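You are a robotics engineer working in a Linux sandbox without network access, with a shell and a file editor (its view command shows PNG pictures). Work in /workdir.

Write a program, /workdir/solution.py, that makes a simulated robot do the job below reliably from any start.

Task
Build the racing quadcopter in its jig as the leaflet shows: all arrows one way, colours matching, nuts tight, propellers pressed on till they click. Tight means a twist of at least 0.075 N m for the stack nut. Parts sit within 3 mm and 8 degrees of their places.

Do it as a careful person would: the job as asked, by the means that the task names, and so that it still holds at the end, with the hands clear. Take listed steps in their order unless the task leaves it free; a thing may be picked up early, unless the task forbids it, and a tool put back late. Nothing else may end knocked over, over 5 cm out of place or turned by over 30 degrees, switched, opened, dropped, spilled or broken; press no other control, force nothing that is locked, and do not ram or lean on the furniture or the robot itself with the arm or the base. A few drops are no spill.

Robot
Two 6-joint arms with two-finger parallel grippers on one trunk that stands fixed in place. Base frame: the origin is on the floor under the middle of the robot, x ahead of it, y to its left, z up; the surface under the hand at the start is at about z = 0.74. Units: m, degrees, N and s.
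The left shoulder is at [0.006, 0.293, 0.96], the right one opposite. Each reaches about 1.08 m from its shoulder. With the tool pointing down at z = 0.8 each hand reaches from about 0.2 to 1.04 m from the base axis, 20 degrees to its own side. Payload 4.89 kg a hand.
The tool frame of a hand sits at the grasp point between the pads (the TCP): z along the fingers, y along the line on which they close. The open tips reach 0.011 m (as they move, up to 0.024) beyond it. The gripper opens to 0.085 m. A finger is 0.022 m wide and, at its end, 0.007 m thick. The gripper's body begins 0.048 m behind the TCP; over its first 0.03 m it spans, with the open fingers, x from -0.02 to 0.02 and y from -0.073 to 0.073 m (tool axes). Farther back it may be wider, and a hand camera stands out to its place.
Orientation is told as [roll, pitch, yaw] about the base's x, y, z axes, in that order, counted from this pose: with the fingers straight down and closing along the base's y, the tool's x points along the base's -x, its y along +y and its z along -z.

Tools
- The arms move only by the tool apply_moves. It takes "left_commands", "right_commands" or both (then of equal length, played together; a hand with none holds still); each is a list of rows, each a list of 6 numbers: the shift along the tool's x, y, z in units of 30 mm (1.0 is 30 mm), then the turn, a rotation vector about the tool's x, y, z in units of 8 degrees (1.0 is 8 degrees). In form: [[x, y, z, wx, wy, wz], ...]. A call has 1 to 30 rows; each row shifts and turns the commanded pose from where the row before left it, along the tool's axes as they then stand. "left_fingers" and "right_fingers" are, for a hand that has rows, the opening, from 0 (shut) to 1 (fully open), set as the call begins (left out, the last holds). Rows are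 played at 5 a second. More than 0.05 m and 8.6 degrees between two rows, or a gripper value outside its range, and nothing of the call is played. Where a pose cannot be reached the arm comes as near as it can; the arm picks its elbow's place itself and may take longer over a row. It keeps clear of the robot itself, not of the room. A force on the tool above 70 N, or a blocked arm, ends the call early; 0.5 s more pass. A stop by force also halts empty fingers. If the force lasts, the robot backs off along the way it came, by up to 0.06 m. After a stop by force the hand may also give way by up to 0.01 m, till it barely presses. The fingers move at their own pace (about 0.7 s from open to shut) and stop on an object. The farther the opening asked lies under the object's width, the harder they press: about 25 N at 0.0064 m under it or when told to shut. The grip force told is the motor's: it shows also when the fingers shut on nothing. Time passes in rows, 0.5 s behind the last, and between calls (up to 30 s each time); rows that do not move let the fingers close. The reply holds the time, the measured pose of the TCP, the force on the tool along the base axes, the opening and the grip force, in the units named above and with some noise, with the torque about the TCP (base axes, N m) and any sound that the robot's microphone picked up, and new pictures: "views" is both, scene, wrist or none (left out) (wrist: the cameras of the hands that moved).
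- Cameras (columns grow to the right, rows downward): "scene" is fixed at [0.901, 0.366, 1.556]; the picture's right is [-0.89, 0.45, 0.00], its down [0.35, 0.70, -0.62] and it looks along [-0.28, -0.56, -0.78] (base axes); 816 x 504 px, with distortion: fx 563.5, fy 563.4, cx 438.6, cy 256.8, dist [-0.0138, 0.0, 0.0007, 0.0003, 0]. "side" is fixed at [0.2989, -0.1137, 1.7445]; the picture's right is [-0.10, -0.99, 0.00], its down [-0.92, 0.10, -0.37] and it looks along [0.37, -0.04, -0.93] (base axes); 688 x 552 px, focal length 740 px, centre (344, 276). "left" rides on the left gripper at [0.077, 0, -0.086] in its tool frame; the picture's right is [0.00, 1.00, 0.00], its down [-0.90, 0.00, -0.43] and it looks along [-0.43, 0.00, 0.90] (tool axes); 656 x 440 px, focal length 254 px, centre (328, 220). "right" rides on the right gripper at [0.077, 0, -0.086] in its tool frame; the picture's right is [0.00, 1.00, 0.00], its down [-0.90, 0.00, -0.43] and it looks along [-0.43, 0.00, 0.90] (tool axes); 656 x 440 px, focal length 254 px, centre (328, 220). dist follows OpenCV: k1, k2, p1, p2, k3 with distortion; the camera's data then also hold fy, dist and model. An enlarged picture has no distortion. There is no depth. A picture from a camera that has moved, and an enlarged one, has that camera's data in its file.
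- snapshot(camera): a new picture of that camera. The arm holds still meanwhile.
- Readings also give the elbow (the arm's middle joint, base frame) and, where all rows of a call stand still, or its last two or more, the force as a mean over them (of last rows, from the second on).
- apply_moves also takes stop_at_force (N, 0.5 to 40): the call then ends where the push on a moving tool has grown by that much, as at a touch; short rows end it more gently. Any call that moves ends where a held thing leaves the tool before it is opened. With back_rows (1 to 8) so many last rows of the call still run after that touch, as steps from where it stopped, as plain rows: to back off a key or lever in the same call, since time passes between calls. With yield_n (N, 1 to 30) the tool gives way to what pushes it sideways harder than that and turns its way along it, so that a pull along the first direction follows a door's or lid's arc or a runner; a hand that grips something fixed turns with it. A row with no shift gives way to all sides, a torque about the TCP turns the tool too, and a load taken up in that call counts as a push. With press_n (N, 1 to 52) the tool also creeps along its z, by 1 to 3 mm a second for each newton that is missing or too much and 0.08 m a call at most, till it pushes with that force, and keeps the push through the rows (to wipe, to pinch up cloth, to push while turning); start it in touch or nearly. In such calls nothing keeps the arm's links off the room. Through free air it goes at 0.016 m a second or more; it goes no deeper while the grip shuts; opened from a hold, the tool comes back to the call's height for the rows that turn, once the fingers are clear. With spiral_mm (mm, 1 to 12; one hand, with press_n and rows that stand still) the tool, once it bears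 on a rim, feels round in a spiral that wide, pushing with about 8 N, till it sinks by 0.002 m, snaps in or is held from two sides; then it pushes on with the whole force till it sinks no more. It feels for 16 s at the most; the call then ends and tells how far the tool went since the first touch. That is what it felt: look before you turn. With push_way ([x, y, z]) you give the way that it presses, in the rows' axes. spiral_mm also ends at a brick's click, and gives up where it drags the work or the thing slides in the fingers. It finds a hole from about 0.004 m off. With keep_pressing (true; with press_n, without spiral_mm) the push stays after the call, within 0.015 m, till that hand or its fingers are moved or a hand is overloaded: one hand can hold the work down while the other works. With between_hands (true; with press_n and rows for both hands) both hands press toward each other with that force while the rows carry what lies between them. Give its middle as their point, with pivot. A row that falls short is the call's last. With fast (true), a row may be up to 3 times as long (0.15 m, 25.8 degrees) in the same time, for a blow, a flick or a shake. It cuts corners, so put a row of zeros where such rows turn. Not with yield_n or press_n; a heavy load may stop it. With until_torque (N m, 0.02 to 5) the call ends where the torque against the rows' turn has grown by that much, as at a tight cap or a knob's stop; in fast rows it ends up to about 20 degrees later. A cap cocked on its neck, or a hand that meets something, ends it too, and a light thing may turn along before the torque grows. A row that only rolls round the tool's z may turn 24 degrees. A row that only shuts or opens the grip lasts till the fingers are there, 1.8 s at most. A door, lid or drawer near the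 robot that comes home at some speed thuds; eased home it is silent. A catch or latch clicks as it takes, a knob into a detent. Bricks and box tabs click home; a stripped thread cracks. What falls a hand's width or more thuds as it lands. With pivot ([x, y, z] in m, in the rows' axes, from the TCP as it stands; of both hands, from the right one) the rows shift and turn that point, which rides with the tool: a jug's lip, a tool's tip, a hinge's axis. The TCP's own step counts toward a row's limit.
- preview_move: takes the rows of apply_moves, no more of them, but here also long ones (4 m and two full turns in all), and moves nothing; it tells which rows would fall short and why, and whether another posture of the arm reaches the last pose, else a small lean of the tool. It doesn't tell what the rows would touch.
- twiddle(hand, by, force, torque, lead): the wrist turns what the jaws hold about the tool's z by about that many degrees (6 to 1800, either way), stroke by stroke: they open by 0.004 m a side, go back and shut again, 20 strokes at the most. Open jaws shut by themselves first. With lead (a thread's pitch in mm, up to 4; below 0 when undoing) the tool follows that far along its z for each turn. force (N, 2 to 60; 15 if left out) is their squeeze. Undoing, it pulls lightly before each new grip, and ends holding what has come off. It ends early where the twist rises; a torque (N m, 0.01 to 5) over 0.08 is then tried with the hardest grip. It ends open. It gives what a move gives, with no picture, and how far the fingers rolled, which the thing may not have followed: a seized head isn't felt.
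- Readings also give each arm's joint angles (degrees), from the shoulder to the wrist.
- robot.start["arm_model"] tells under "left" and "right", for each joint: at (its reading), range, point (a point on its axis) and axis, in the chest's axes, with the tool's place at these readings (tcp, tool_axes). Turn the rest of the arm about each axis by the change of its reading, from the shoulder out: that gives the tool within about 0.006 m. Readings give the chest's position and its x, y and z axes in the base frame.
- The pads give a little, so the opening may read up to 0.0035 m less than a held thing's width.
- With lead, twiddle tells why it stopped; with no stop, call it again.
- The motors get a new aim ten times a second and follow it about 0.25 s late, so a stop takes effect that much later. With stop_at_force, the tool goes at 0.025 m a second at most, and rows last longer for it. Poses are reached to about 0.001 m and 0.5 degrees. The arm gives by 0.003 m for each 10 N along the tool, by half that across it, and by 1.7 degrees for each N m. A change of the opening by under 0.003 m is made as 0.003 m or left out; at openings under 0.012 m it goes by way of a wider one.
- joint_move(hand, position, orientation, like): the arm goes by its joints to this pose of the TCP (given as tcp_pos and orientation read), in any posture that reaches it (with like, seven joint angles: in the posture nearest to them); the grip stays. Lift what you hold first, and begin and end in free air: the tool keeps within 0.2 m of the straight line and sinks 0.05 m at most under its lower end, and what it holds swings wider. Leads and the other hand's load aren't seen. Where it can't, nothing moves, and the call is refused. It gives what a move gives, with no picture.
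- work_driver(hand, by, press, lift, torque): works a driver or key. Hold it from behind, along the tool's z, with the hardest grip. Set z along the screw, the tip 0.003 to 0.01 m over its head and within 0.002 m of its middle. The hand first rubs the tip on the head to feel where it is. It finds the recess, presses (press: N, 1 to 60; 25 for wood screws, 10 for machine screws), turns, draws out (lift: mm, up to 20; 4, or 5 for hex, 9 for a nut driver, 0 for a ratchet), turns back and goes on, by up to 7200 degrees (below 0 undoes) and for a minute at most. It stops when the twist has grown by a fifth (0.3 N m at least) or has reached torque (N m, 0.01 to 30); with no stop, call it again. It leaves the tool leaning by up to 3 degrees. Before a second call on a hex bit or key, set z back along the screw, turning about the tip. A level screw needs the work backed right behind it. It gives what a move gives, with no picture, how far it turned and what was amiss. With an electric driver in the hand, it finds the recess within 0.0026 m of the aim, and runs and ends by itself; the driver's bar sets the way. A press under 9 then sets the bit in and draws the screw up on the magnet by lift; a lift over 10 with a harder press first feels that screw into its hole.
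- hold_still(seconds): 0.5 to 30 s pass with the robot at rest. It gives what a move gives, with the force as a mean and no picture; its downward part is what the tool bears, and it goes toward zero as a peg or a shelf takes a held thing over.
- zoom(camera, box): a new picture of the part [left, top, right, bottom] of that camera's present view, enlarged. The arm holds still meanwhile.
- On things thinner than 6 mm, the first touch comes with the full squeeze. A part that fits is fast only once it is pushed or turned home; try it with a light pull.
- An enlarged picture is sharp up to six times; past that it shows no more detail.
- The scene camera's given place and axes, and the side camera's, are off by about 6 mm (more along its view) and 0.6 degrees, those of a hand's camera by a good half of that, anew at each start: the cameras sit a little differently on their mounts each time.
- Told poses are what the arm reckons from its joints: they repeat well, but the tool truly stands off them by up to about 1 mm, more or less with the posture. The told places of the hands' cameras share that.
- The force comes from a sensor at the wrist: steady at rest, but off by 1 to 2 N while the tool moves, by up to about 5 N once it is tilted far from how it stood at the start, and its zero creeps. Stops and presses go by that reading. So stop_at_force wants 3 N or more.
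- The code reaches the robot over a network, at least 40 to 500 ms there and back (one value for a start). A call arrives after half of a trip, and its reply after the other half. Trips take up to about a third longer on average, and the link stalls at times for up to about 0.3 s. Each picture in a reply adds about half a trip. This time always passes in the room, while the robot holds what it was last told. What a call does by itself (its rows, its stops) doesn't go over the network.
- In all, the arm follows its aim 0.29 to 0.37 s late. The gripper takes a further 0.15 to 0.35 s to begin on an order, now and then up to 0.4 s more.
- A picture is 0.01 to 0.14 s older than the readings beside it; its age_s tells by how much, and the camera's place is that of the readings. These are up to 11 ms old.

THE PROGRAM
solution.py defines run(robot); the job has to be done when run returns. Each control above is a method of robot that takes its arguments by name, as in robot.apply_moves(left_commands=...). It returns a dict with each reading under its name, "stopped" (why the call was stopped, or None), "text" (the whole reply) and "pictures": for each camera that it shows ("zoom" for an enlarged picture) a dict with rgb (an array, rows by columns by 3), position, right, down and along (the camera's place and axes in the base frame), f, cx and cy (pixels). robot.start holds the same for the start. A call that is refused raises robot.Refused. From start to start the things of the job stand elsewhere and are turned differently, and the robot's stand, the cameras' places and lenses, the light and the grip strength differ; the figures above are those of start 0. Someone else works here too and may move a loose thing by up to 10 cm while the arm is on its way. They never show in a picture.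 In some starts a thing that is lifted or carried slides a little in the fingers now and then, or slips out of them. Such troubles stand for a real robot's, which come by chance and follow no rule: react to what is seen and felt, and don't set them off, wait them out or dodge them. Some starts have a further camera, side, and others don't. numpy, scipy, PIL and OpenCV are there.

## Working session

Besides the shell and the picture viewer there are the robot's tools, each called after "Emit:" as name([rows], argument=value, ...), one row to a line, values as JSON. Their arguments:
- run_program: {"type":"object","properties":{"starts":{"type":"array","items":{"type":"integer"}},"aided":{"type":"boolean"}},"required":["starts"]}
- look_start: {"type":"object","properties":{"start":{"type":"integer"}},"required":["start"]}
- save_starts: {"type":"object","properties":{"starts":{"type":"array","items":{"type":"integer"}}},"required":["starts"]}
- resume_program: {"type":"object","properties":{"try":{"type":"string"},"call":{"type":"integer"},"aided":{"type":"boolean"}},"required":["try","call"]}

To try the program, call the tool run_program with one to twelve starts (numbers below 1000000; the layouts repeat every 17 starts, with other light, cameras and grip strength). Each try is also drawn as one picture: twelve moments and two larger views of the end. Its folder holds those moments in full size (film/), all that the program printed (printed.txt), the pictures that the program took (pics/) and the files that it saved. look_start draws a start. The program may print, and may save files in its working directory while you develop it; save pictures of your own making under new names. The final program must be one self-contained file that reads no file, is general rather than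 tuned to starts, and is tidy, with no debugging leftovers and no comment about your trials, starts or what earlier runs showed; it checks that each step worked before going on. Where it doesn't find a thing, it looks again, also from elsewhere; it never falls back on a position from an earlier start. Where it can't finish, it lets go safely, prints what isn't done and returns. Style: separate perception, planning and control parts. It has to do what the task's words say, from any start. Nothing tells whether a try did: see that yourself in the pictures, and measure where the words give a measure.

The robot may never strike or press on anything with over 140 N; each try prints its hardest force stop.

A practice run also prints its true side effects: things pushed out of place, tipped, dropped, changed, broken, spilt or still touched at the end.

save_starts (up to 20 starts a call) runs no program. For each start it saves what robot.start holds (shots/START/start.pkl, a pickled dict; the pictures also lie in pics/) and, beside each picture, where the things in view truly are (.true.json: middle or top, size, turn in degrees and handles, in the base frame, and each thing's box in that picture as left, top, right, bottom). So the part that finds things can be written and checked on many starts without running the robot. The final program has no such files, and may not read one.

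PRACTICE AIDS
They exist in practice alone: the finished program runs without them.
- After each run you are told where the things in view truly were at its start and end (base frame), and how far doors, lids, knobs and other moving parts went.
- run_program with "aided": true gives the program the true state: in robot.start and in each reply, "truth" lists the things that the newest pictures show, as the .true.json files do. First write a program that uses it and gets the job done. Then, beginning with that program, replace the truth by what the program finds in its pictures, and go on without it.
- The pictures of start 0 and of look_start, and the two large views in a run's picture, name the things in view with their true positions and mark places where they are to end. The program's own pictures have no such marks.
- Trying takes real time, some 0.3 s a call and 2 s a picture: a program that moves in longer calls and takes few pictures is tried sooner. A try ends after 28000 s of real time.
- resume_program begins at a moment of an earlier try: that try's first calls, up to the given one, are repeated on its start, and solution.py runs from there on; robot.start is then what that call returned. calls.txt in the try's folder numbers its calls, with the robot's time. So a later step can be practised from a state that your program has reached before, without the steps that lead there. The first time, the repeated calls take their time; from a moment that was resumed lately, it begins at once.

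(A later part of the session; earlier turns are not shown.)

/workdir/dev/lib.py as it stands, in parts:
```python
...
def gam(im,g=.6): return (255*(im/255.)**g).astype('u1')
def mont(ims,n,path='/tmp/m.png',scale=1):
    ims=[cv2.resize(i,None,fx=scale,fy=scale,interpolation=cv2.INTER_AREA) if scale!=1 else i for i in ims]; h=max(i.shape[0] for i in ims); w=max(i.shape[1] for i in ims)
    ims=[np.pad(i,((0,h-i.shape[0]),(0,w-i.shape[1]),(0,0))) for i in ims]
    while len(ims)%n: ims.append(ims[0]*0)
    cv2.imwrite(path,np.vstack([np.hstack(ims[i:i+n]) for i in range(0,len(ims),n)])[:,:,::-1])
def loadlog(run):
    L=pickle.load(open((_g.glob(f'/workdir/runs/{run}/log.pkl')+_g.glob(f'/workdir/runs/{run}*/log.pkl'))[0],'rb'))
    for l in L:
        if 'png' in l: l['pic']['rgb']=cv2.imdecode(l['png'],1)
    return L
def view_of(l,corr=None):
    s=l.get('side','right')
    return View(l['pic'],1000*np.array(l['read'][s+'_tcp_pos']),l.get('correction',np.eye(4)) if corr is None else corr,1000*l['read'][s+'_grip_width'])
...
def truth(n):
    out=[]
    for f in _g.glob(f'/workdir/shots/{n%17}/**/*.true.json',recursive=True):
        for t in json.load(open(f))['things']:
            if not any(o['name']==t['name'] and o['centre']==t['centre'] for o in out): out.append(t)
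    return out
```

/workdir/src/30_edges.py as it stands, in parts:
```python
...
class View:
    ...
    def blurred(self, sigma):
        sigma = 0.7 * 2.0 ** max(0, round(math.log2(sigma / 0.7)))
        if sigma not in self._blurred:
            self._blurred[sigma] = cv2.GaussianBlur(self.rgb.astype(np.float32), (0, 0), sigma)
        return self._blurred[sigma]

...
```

```bash
cd /workdir; cat dev/lib.py dev/ex.py dev/e11.py dev/trace.py dev/build.py
```

```text
"""exec(open('dev/lib.py').read()) gives the whole library plus picture helpers."""
import glob as _g, pickle, json, sys, time
for _f in sorted(_g.glob('/workdir/src/*.py')): exec(compile(open(_f).read(),_f,'exec'))
np.set_printoptions(suppress=True,linewidth=170,precision=2)
def f6(F): return np.round([*F[:3,3],yaw_of(F),*step_of(F@pose(yaw=-yaw_of(F)))[3:5]],2).tolist()
def gam(im,g=.6): return (255*(im/255.)**g).astype('u1')
def mont(ims,n,path='/tmp/m.png',scale=1):
    ims=[cv2.resize(i,None,fx=scale,fy=scale,interpolation=cv2.INTER_AREA) if scale!=1 else i for i in ims]; h=max(i.shape[0] for i in ims); w=max(i.shape[1] for i in ims)
    ims=[np.pad(i,((0,h-i.shape[0]),(0,w-i.shape[1]),(0,0))) for i in ims]
    while len(ims)%n: ims.append(ims[0]*0)
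    cv2.imwrite(path,np.vstack([np.hstack(ims[i:i+n]) for i in range(0,len(ims),n)])[:,:,::-1])
def loadlog(run):
    L=pickle.load(open((_g.glob(f'/workdir/runs/{run}/log.pkl')+_g.glob(f'/workdir/runs/{run}*/log.pkl'))[0],'rb'))
    for l in L:
        if 'png' in l: l['pic']['rgb']=cv2.imdecode(l['png'],1)
    return L
def view_of(l,corr=None):
    s=l.get('side','right')
    return View(l['pic'],1000*np.array(l['read'][s+'_tcp_pos']),l.get('correction',np.eye(4)) if corr is None else corr,1000*l['read'][s+'_grip_width'])
def draw(view,outline,F,im=None,col=(0,255,0),blinds=()):
    if im is None: im=gam(view.rgb,.7)
    e=outline.seen(view,F,blinds)
    for u in view.project(apply(F,e.points)):
        i,j=int(round(u[1])),int(round(u[0])); im[i:i+2,j]=col; im[i,j:j+2]=col
    return im
def ortho(v,F,hx,hy,res,grid=10):
    X,Y=np.meshgrid(np.arange(-hx,hx,res),np.arange(hy,-hy,-res))
    uv=v.project(apply(F,np.stack([X,Y,X*0],-1))).astype('f4')
    im=gam(cv2.remap(v.rgb,uv,None,cv2.INTER_LINEAR),.7)
    if grid:
        o=im.copy()
        for x in np.arange(-(hx//grid)*grid,hx,grid): o[:,min(int(round((x+hx)/res)),o.shape[1]-1)]=(255,255,0) if x==0 else (0,255,255)
        for y in np.arange(-(hy//grid)*grid,hy,grid): o[min(int(round((hy-y)/res)),o.shape[0]-1)]=(255,255,0) if y==0 else (0,255,255)
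        im=(0.7*im+0.3*o).astype('u1')
    return im
def truth(n):
    out=[]
    for f in _g.glob(f'/workdir/shots/{n%17}/**/*.true.json',recursive=True):
        for t in json.load(open(f))['things']:
            if not any(o['name']==t['name'] and o['centre']==t['centre'] for o in out): out.append(t)
    return out
def f6(F): return np.round([*F[:3,3],yaw_of(F),*step_of(F@pose(yaw=-yaw_of(F)))[3:5]],2).tolist()
def grasp_of(kind,turn=0): g=kind.grip; return pose(g.x,0,g.heights[0]+tip_depth(g.width),turn)
def up(h,z=850):
    if h.aim[2,3]<z: h.move(raised(h.aim,z-h.aim[2,3]))
def pick(h,kind,F,turn=0):
    g=kind.grip
    for attempt in range(3):
        up(h); h.move(raised(F@grasp_of(kind,turn),85),raised(F@grasp_of(kind,turn),55),opening=g.width+g.gaps[0])
        v=h.look(extent_of(kind,F,14))
        fit=refine([v],kind.outline,F,[8,8,0.01,0,0,8 if kind.symmetry else 0],(8,6,4,3,2,1.2,.8,.5)); F=fit.frame
        _tr('PICK',kind.name,f6(F),fit.share)
        G=F@grasp_of(kind,turn)
        h.aim=h.pose
        h.move(raised(G,15)); h.move(G,stop_at_force=6,stride=5)
        h.set_fingers(0)
        held=inverse(h.pose)@F
        h.move(raised(h.aim,8),stride=2); h.rest()
        if h.width>5: up(h)
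        if h.width>5: return held
        _tr('LOST')
    raise Trouble('lost')
def hover(h,kind,held,seat,lift,target):
    h.move(raised(seat@inverse(held),856-(seat@inverse(held))[2,3]),raised(seat,lift)@inverse(held))
    if h.width<3: raise Trouble('dropped')
    v=h.look(np.vstack([extent_of(kind,h.pose@held,5),target]))
    g=kind.grip
    fit=refine([v],kind.outline,v.hand@held,[2,1,1,1,2,1 if kind.symmetry else 0] if kind.symmetry else [2,2,.3,0,0,0],(2,1.2,.8,.5,.4),about=(g.x,0,4))
    new=inverse(v.hand)@fit.frame
    _tr('HELD',kind.name,f6(new),'change',f6(inverse(held)@new),fit.share,np.round(fit.deviation,2))
    return v,new
def insert(h,kind,held,seat,lift,force=8):
    G=seat@inverse(held)
    h.aim=h.pose
    h.move(raised(G,lift)); _tr('ERR',f6(inverse(raised(G,lift))@h.pose))
    h.move(raised(G,-2),stop_at_force=force,stride=4); h.rest()
    _tr('DEPTH',kind.name,f6(inverse(G)@h.pose),h.reading('ft_torque'))
def release(h,kind):
    h.set_fingers(kind.grip.width+7); h.move(raised(h.pose,60))

import pickle
def start_rig(robot):
    s=pickle.load(open('/workdir/shots/0/start.pkl','rb')) if 'arm_model' not in robot.start else None
    if s: robot.start['arm_model']=s['arm_model']
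    rig=Rig(robot); rig.right.correction=nudge([0.5,-2.67,4.09,0.06,-0.10,0.23]); return rig
def fit_on(R,k,F,S,B,lift,turn=0,force=8,tz=30):
    held=pick(R,k,F,turn)
    v,held=hover(R,k,held,S,lift+5,apply(B,[(x,y,tz) for x,y in SCREWS]))
    insert(R,k,held,S,lift,force); release(R,k)
    v=R.look(extent_of(k,S,15)); fit=refine([v],k.outline,S,[2,2,1,1,1,2] if k.symmetry else [2,2,1,0,0,0],(2,1.2,.8,.5)); _tr('SEAT',k.name,f6(inverse(S)@fit.frame),fit.share)
def viewpoint(hand,target,yaw,height,lean=0.0):
    P=pose(*target,yaw)@nudge([0,0,0,0,lean,0])@pose(-0.25*height+76.75,0,height-86.4)
    back=unit(np.append(hand.arm.base[:2]-P[:2,3],0))
    for i in range(40):
        if hand.arm.spare(P)>10: break
        P[:3,3]+=10*back
    return P
def tile(x,y,a,b): return [(x+i*a,y+j*b,740) for i,j in CORNERS]
def run(robot):
    t0=_tm.time()
    rig=Rig(robot); L,R=rig.left,rig.right
    PL,PR=pose(380,560,1080),pose(380,-560,1080)
    for h in (L,R): h.move(raised(h.aim,max(0,1030-h.aim[2,3])))
    L.move(PL); views=[]
    for x,y in ((430,-520),(670,-520),(910,-520),(910,-180),(670,-180),(430,-180)):
        R.move(viewpoint(R,(x,y,740),0,370)); views.append(R.look(tile(x,y,135,195)))
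    X,Y=np.meshgrid(np.arange(540,800,3.),np.arange(-360,0,3.)); v=views[4]
    c=v.sample(v.project(np.stack([X,Y,X*0+749],-1)),1.4); T=np.median(views[1].rgb.reshape(-1,3),0)
    m=(np.log((c[...,0]+5)/(c[...,1]+5))-np.log(T[0]/T[1])<-0.25)&(np.log((c[...,2]+5)/(c[...,1]+5))-np.log(T[2]/T[1])<0.45)
    m=cv2.morphologyEx(m.astype('u1'),cv2.MORPH_OPEN,np.ones((5,5)))>0
    J=(X[m].mean(),Y[m].mean(),755); print(np.round(J))
    def calib(h):
        hd=h.arm.heading(pose(*J))
        for yaw,lean in ((-140,0),(-70,-20),(0,15),(70,-20),(140,0)):
            h.move(viewpoint(h,J,hd+yaw,240,lean)); h.look(tile(J[0],J[1],105,105))
    calib(R)
    R.move(pose(J[0],J[1],800,-100),opening=40); R.rest(); R.move(pose(J[0],J[1],790,-100)); R.move(pose(J[0],J[1],776,-100),stop_at_force=4,stride=2); R.rest()
    print('touch',R.pose[2,3]-tip_depth(R.width),R.force)
    R.move(raised(R.pose,200),PR,opening=85)
    for x,y in ((430,160),(670,160),(910,160)):
        L.move(viewpoint(L,(x,y,740),0,370)); L.look(tile(x,y,135,195))
    L.move(viewpoint(L,J,0,370)); calib(L)
    _save(); print('real',round(_tm.time()-t0))
import pickle as _pk, time as _tm, os as _os
_TF=open('trace.txt','w')
def _tr(*a): print(*a,file=_TF,flush=True)
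_LOG=[]; _call=Rig.call; _N=[0]
def _traced(self,name,**a):
    r=_call(self,name,**a); _N[0]+=1
    h='left' if ('left_commands' in a or a.get('camera')=='left' or a.get('hand')=='left') else 'right'
    if name in('zoom','snapshot'):
        p=list(r['pictures'].values())[0]
        _LOG.append(dict(n=_N[0],side=h,pic={k:v for k,v in p.items() if k!='rgb'},png=cv2.imencode('.png',p['rgb'])[1],width=getattr(self,h).width,correction=getattr(self,h).correction.copy(),read={k:v for k,v in self.readings.items() if k not in('pictures','arm_model','text')}))
        _tr(f'  #{_N[0]} pic{len(_LOG)-1} {h} f={p["f"]}')
    else:
        H=getattr(self,h); P=H.pose
        std=('time','left_','right_','chest','left joints','right joints')
        extra=[l for l in r['text'].splitlines() if not l.startswith(std)]
        o={k:v for k,v in a.items() if not k.endswith('commands')}
        _tr(f'  #{_N[0]} t={r.get("time")} {name[:5]} {h[0]} {len(a.get(h+"_commands",[]))} {({k:(round(v,3) if isinstance(v,float) else v) for k,v in o.items()}) or ""} p={np.round(P[:3,3],1).tolist()} o={H.reading("orientation")} F={H.reading("contact_force")} w={H.width:.1f} g={H.reading("grasp_force")}',*([x[:110] for x in extra]))
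    return r
Rig.call=_traced
def _save(): _pk.dump(_LOG,open('log.pkl','wb'))
import glob,sys,os
os.chdir('/workdir')
extra=sys.argv[1:]
files=sorted(glob.glob('src/*.py'))
s='\n\n'.join(open(f).read() for f in files+extra)
open('solution.py','w').write(s)
compile(s,'solution.py','exec')
print('built',len(s.splitlines()),'lines')
```

View /workdir/start0/pics/000_scene.png

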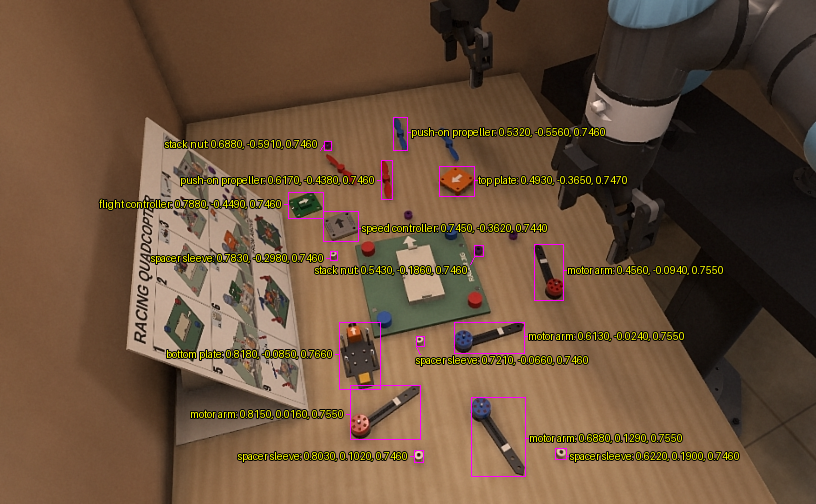

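```bash
cd /workdir; cat > /tmp/a.py <<'E'
exec(open('/workdir/dev/lib.py').read())
L=loadlog('016_start3')
print([(l['side'],l['pic']['rgb'].shape,round(l['pic']['f'])) for l in L])
mont([L[i]['pic']['rgb'] for i in (0,1,2,5,4,3,11,12,13)],3,scale=.6)
for t in truth(3): print(t['name'],t['centre'],t.get('yaw'))
E
python3 /tmp/a.py; ls runs/016_start3 runs/016_start3/pics | head -50
```

```text
[('right', (440, 656, 3), 530), ('right', (440, 656, 3), 531), ('right', (440, 656, 3), 532), ('right', (440, 656, 3), 543), ('right', (440, 656, 3), 529), ('right', (440, 656, 3), 529), ('right', (440, 656, 3), 395), ('right', (440, 656, 3), 447), ('right', (440, 656, 3), 454), ('right', (440, 656, 3), 465), ('right', (440, 656, 3), 399), ('left', (440, 656, 3), 531), ('left', (440, 656, 3), 531), ('left', (440, 656, 3), 552), ('left', (440, 656, 3), 487), ('left', (440, 656, 3), 461), ('left', (440, 656, 3), 429), ('left', (440, 656, 3), 447), ('left', (440, 656, 3), 425)]
bottom plate [0.623, 0.028, 0.766] -83.0
motor arm [0.558, 0.289, 0.755] -124.0
spacer sleeve [0.52, -0.137, 0.746] 152.0
motor arm [0.715, 0.027, 0.755] -93.0
spacer sleeve [0.719, 0.189, 0.746] -95.0
motor arm [1.003, 0.085, 0.755] -179.0
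spacer sleeve [0.808, -0.115, 0.746] 179.0
motor arm [0.796, 0.07, 0.755] 92.0
spacer sleeve [0.553, -0.058, 0.746] -105.0
speed controller [0.79, -0.212, 0.744] -99.0
flight controller [0.685, -0.336, 0.746] -162.0
top plate [0.78, -0.38, 0.747] -91.0
push-on propeller [0.363, -0.294, 0.746] -159.0
stack nut [0.467, -0.144, 0.746] 67.0
push-on propeller [0.752, -0.545, 0.746] -131.0
stack nut [0.75, -0.32, 0.746] -169.0
runs/016_start3:
calls.txt
film
film.png
log.pkl
pics
printed.txt
solution.py
trace.txt

runs/016_start3/pics:
000_left.json
000_left.png
000_right.json
000_right.png
000_scene.json
000_scene.png
000_side.json
000_side.png
006_zoom.json
006_zoom.png
009_zoom.json
009_zoom.png
011_zoom.json
011_zoom.png
014_zoom.json
014_zoom.png
016_zoom.json
016_zoom.png
018_zoom.json
018_zoom.png
021_zoom.json
021_zoom.png
023_zoom.json
023_zoom.png
026_zoom.json
026_zoom.png
028_zoom.json
028_zoom.png
031_zoom.json
031_zoom.png
043_zoom.json
043_zoom.png
045_zoom.json
045_zoom.png
047_zoom.json
047_zoom.png
052_zoom.json
052_zoom.png
054_zoom.json
```

View /tmp/m.png

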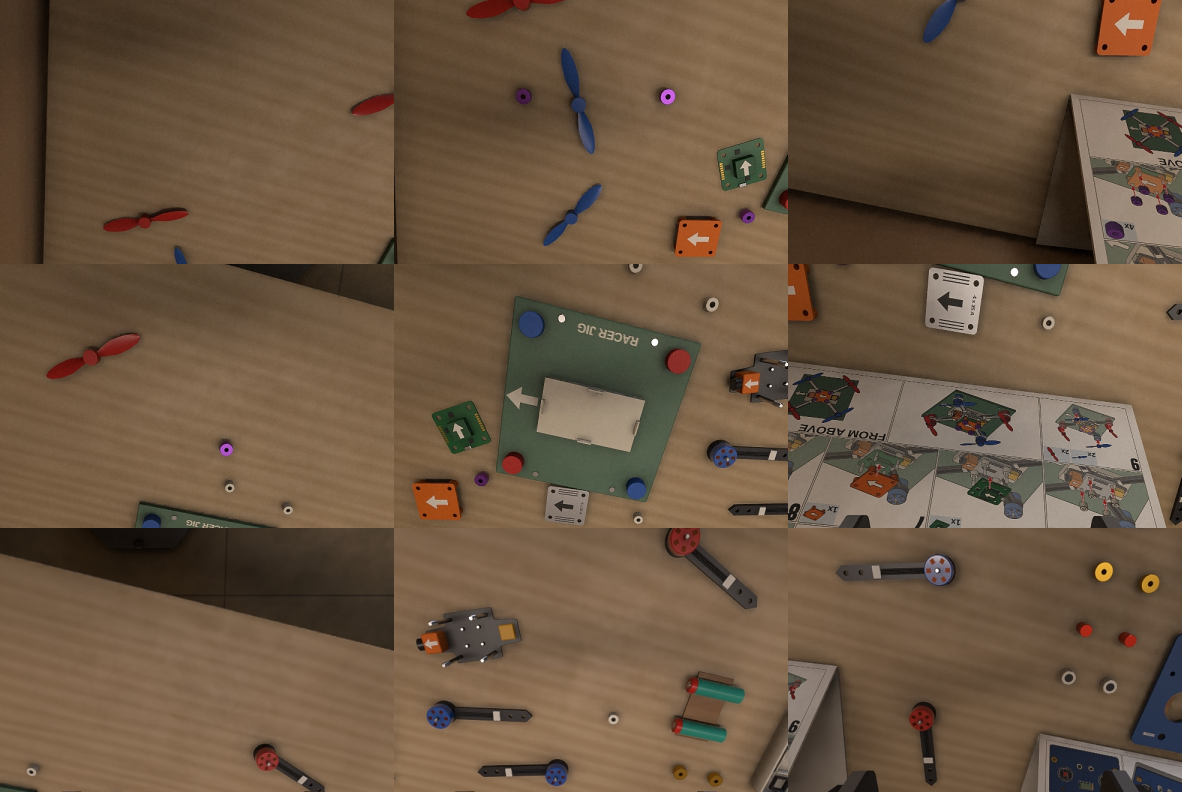

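```bash
cd /workdir; cat > src/40_search.py <<'E'
# ======================================================================================
# Perception: colours, and searching a picture for the parts
# ======================================================================================

SHADOW_TINT = np.array([0.1, -0.3])         # how far a shadow shifts the table's tint
GREY_TINT = np.array([-0.14, 0.23])         # the tint of grey, against the table's


def tint_of(colours):
    """Red and blue against green, which hardly changes with the brightness."""
    logs = np.log(np.asarray(colours, np.float32) + 6.0)
    return logs[..., [0, 2]] - logs[..., [1]]


def commonest_tint(views):
    tints = np.concatenate([tint_of(view.blurred(1.4)[::4, ::4]).reshape(-1, 2) for view in views])
    tint = np.median(tints, axis=0)
    for width in (0.2, 0.1, 0.07, 0.07):
        tint = tints[np.linalg.norm(tints - tint, axis=1) < width].mean(0)
    return tint


def bare_table(view, table_tint):
    """Which pixels show the bare table."""
    colours = view.blurred(1.4)
    tint = tint_of(colours) - table_tint
    shade = np.clip(tint @ SHADOW_TINT / (SHADOW_TINT @ SHADOW_TINT), 0.0, 1.0)
    like = np.linalg.norm(tint - shade[..., None] * SHADOW_TINT, axis=-1) < 0.11
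    light = np.log(colours.mean(-1) + 6.0)
    weight = like.astype(np.float32) + 1e-4
    usual = cv2.blur(light * weight, (61, 61)) / cv2.blur(weight, (61, 61))
    return like & (light - usual < 0.25) & (light - usual > -0.7)
E
cat > /tmp/a.py <<'E'
exec(open('/workdir/dev/lib.py').read())
ims=[]
for n in (3,5,8):
    L=loadlog(f'016_start{n}')
    V=[view_of(l) for l in L]
    tr,tl=commonest_tint(V[:6]),commonest_tint(V[11:14]); print(tr,tl)
    for i in (1,3,4,12):
        b=bare_table(V[i],tr if i<11 else tl)
        im=gam(V[i].rgb,.7); im[b]=im[b]//3+np.array([0,0,90],'u1'); ims.append(im)
mont(ims,4,scale=.6)
E
python3 /tmp/a.py
```

```text
[ 0.23 -0.3 ] [ 0.22 -0.27]
[ 0.22 -0.27] [ 0.2  -0.27]
[ 0.28 -0.32] [ 0.29 -0.32]
```

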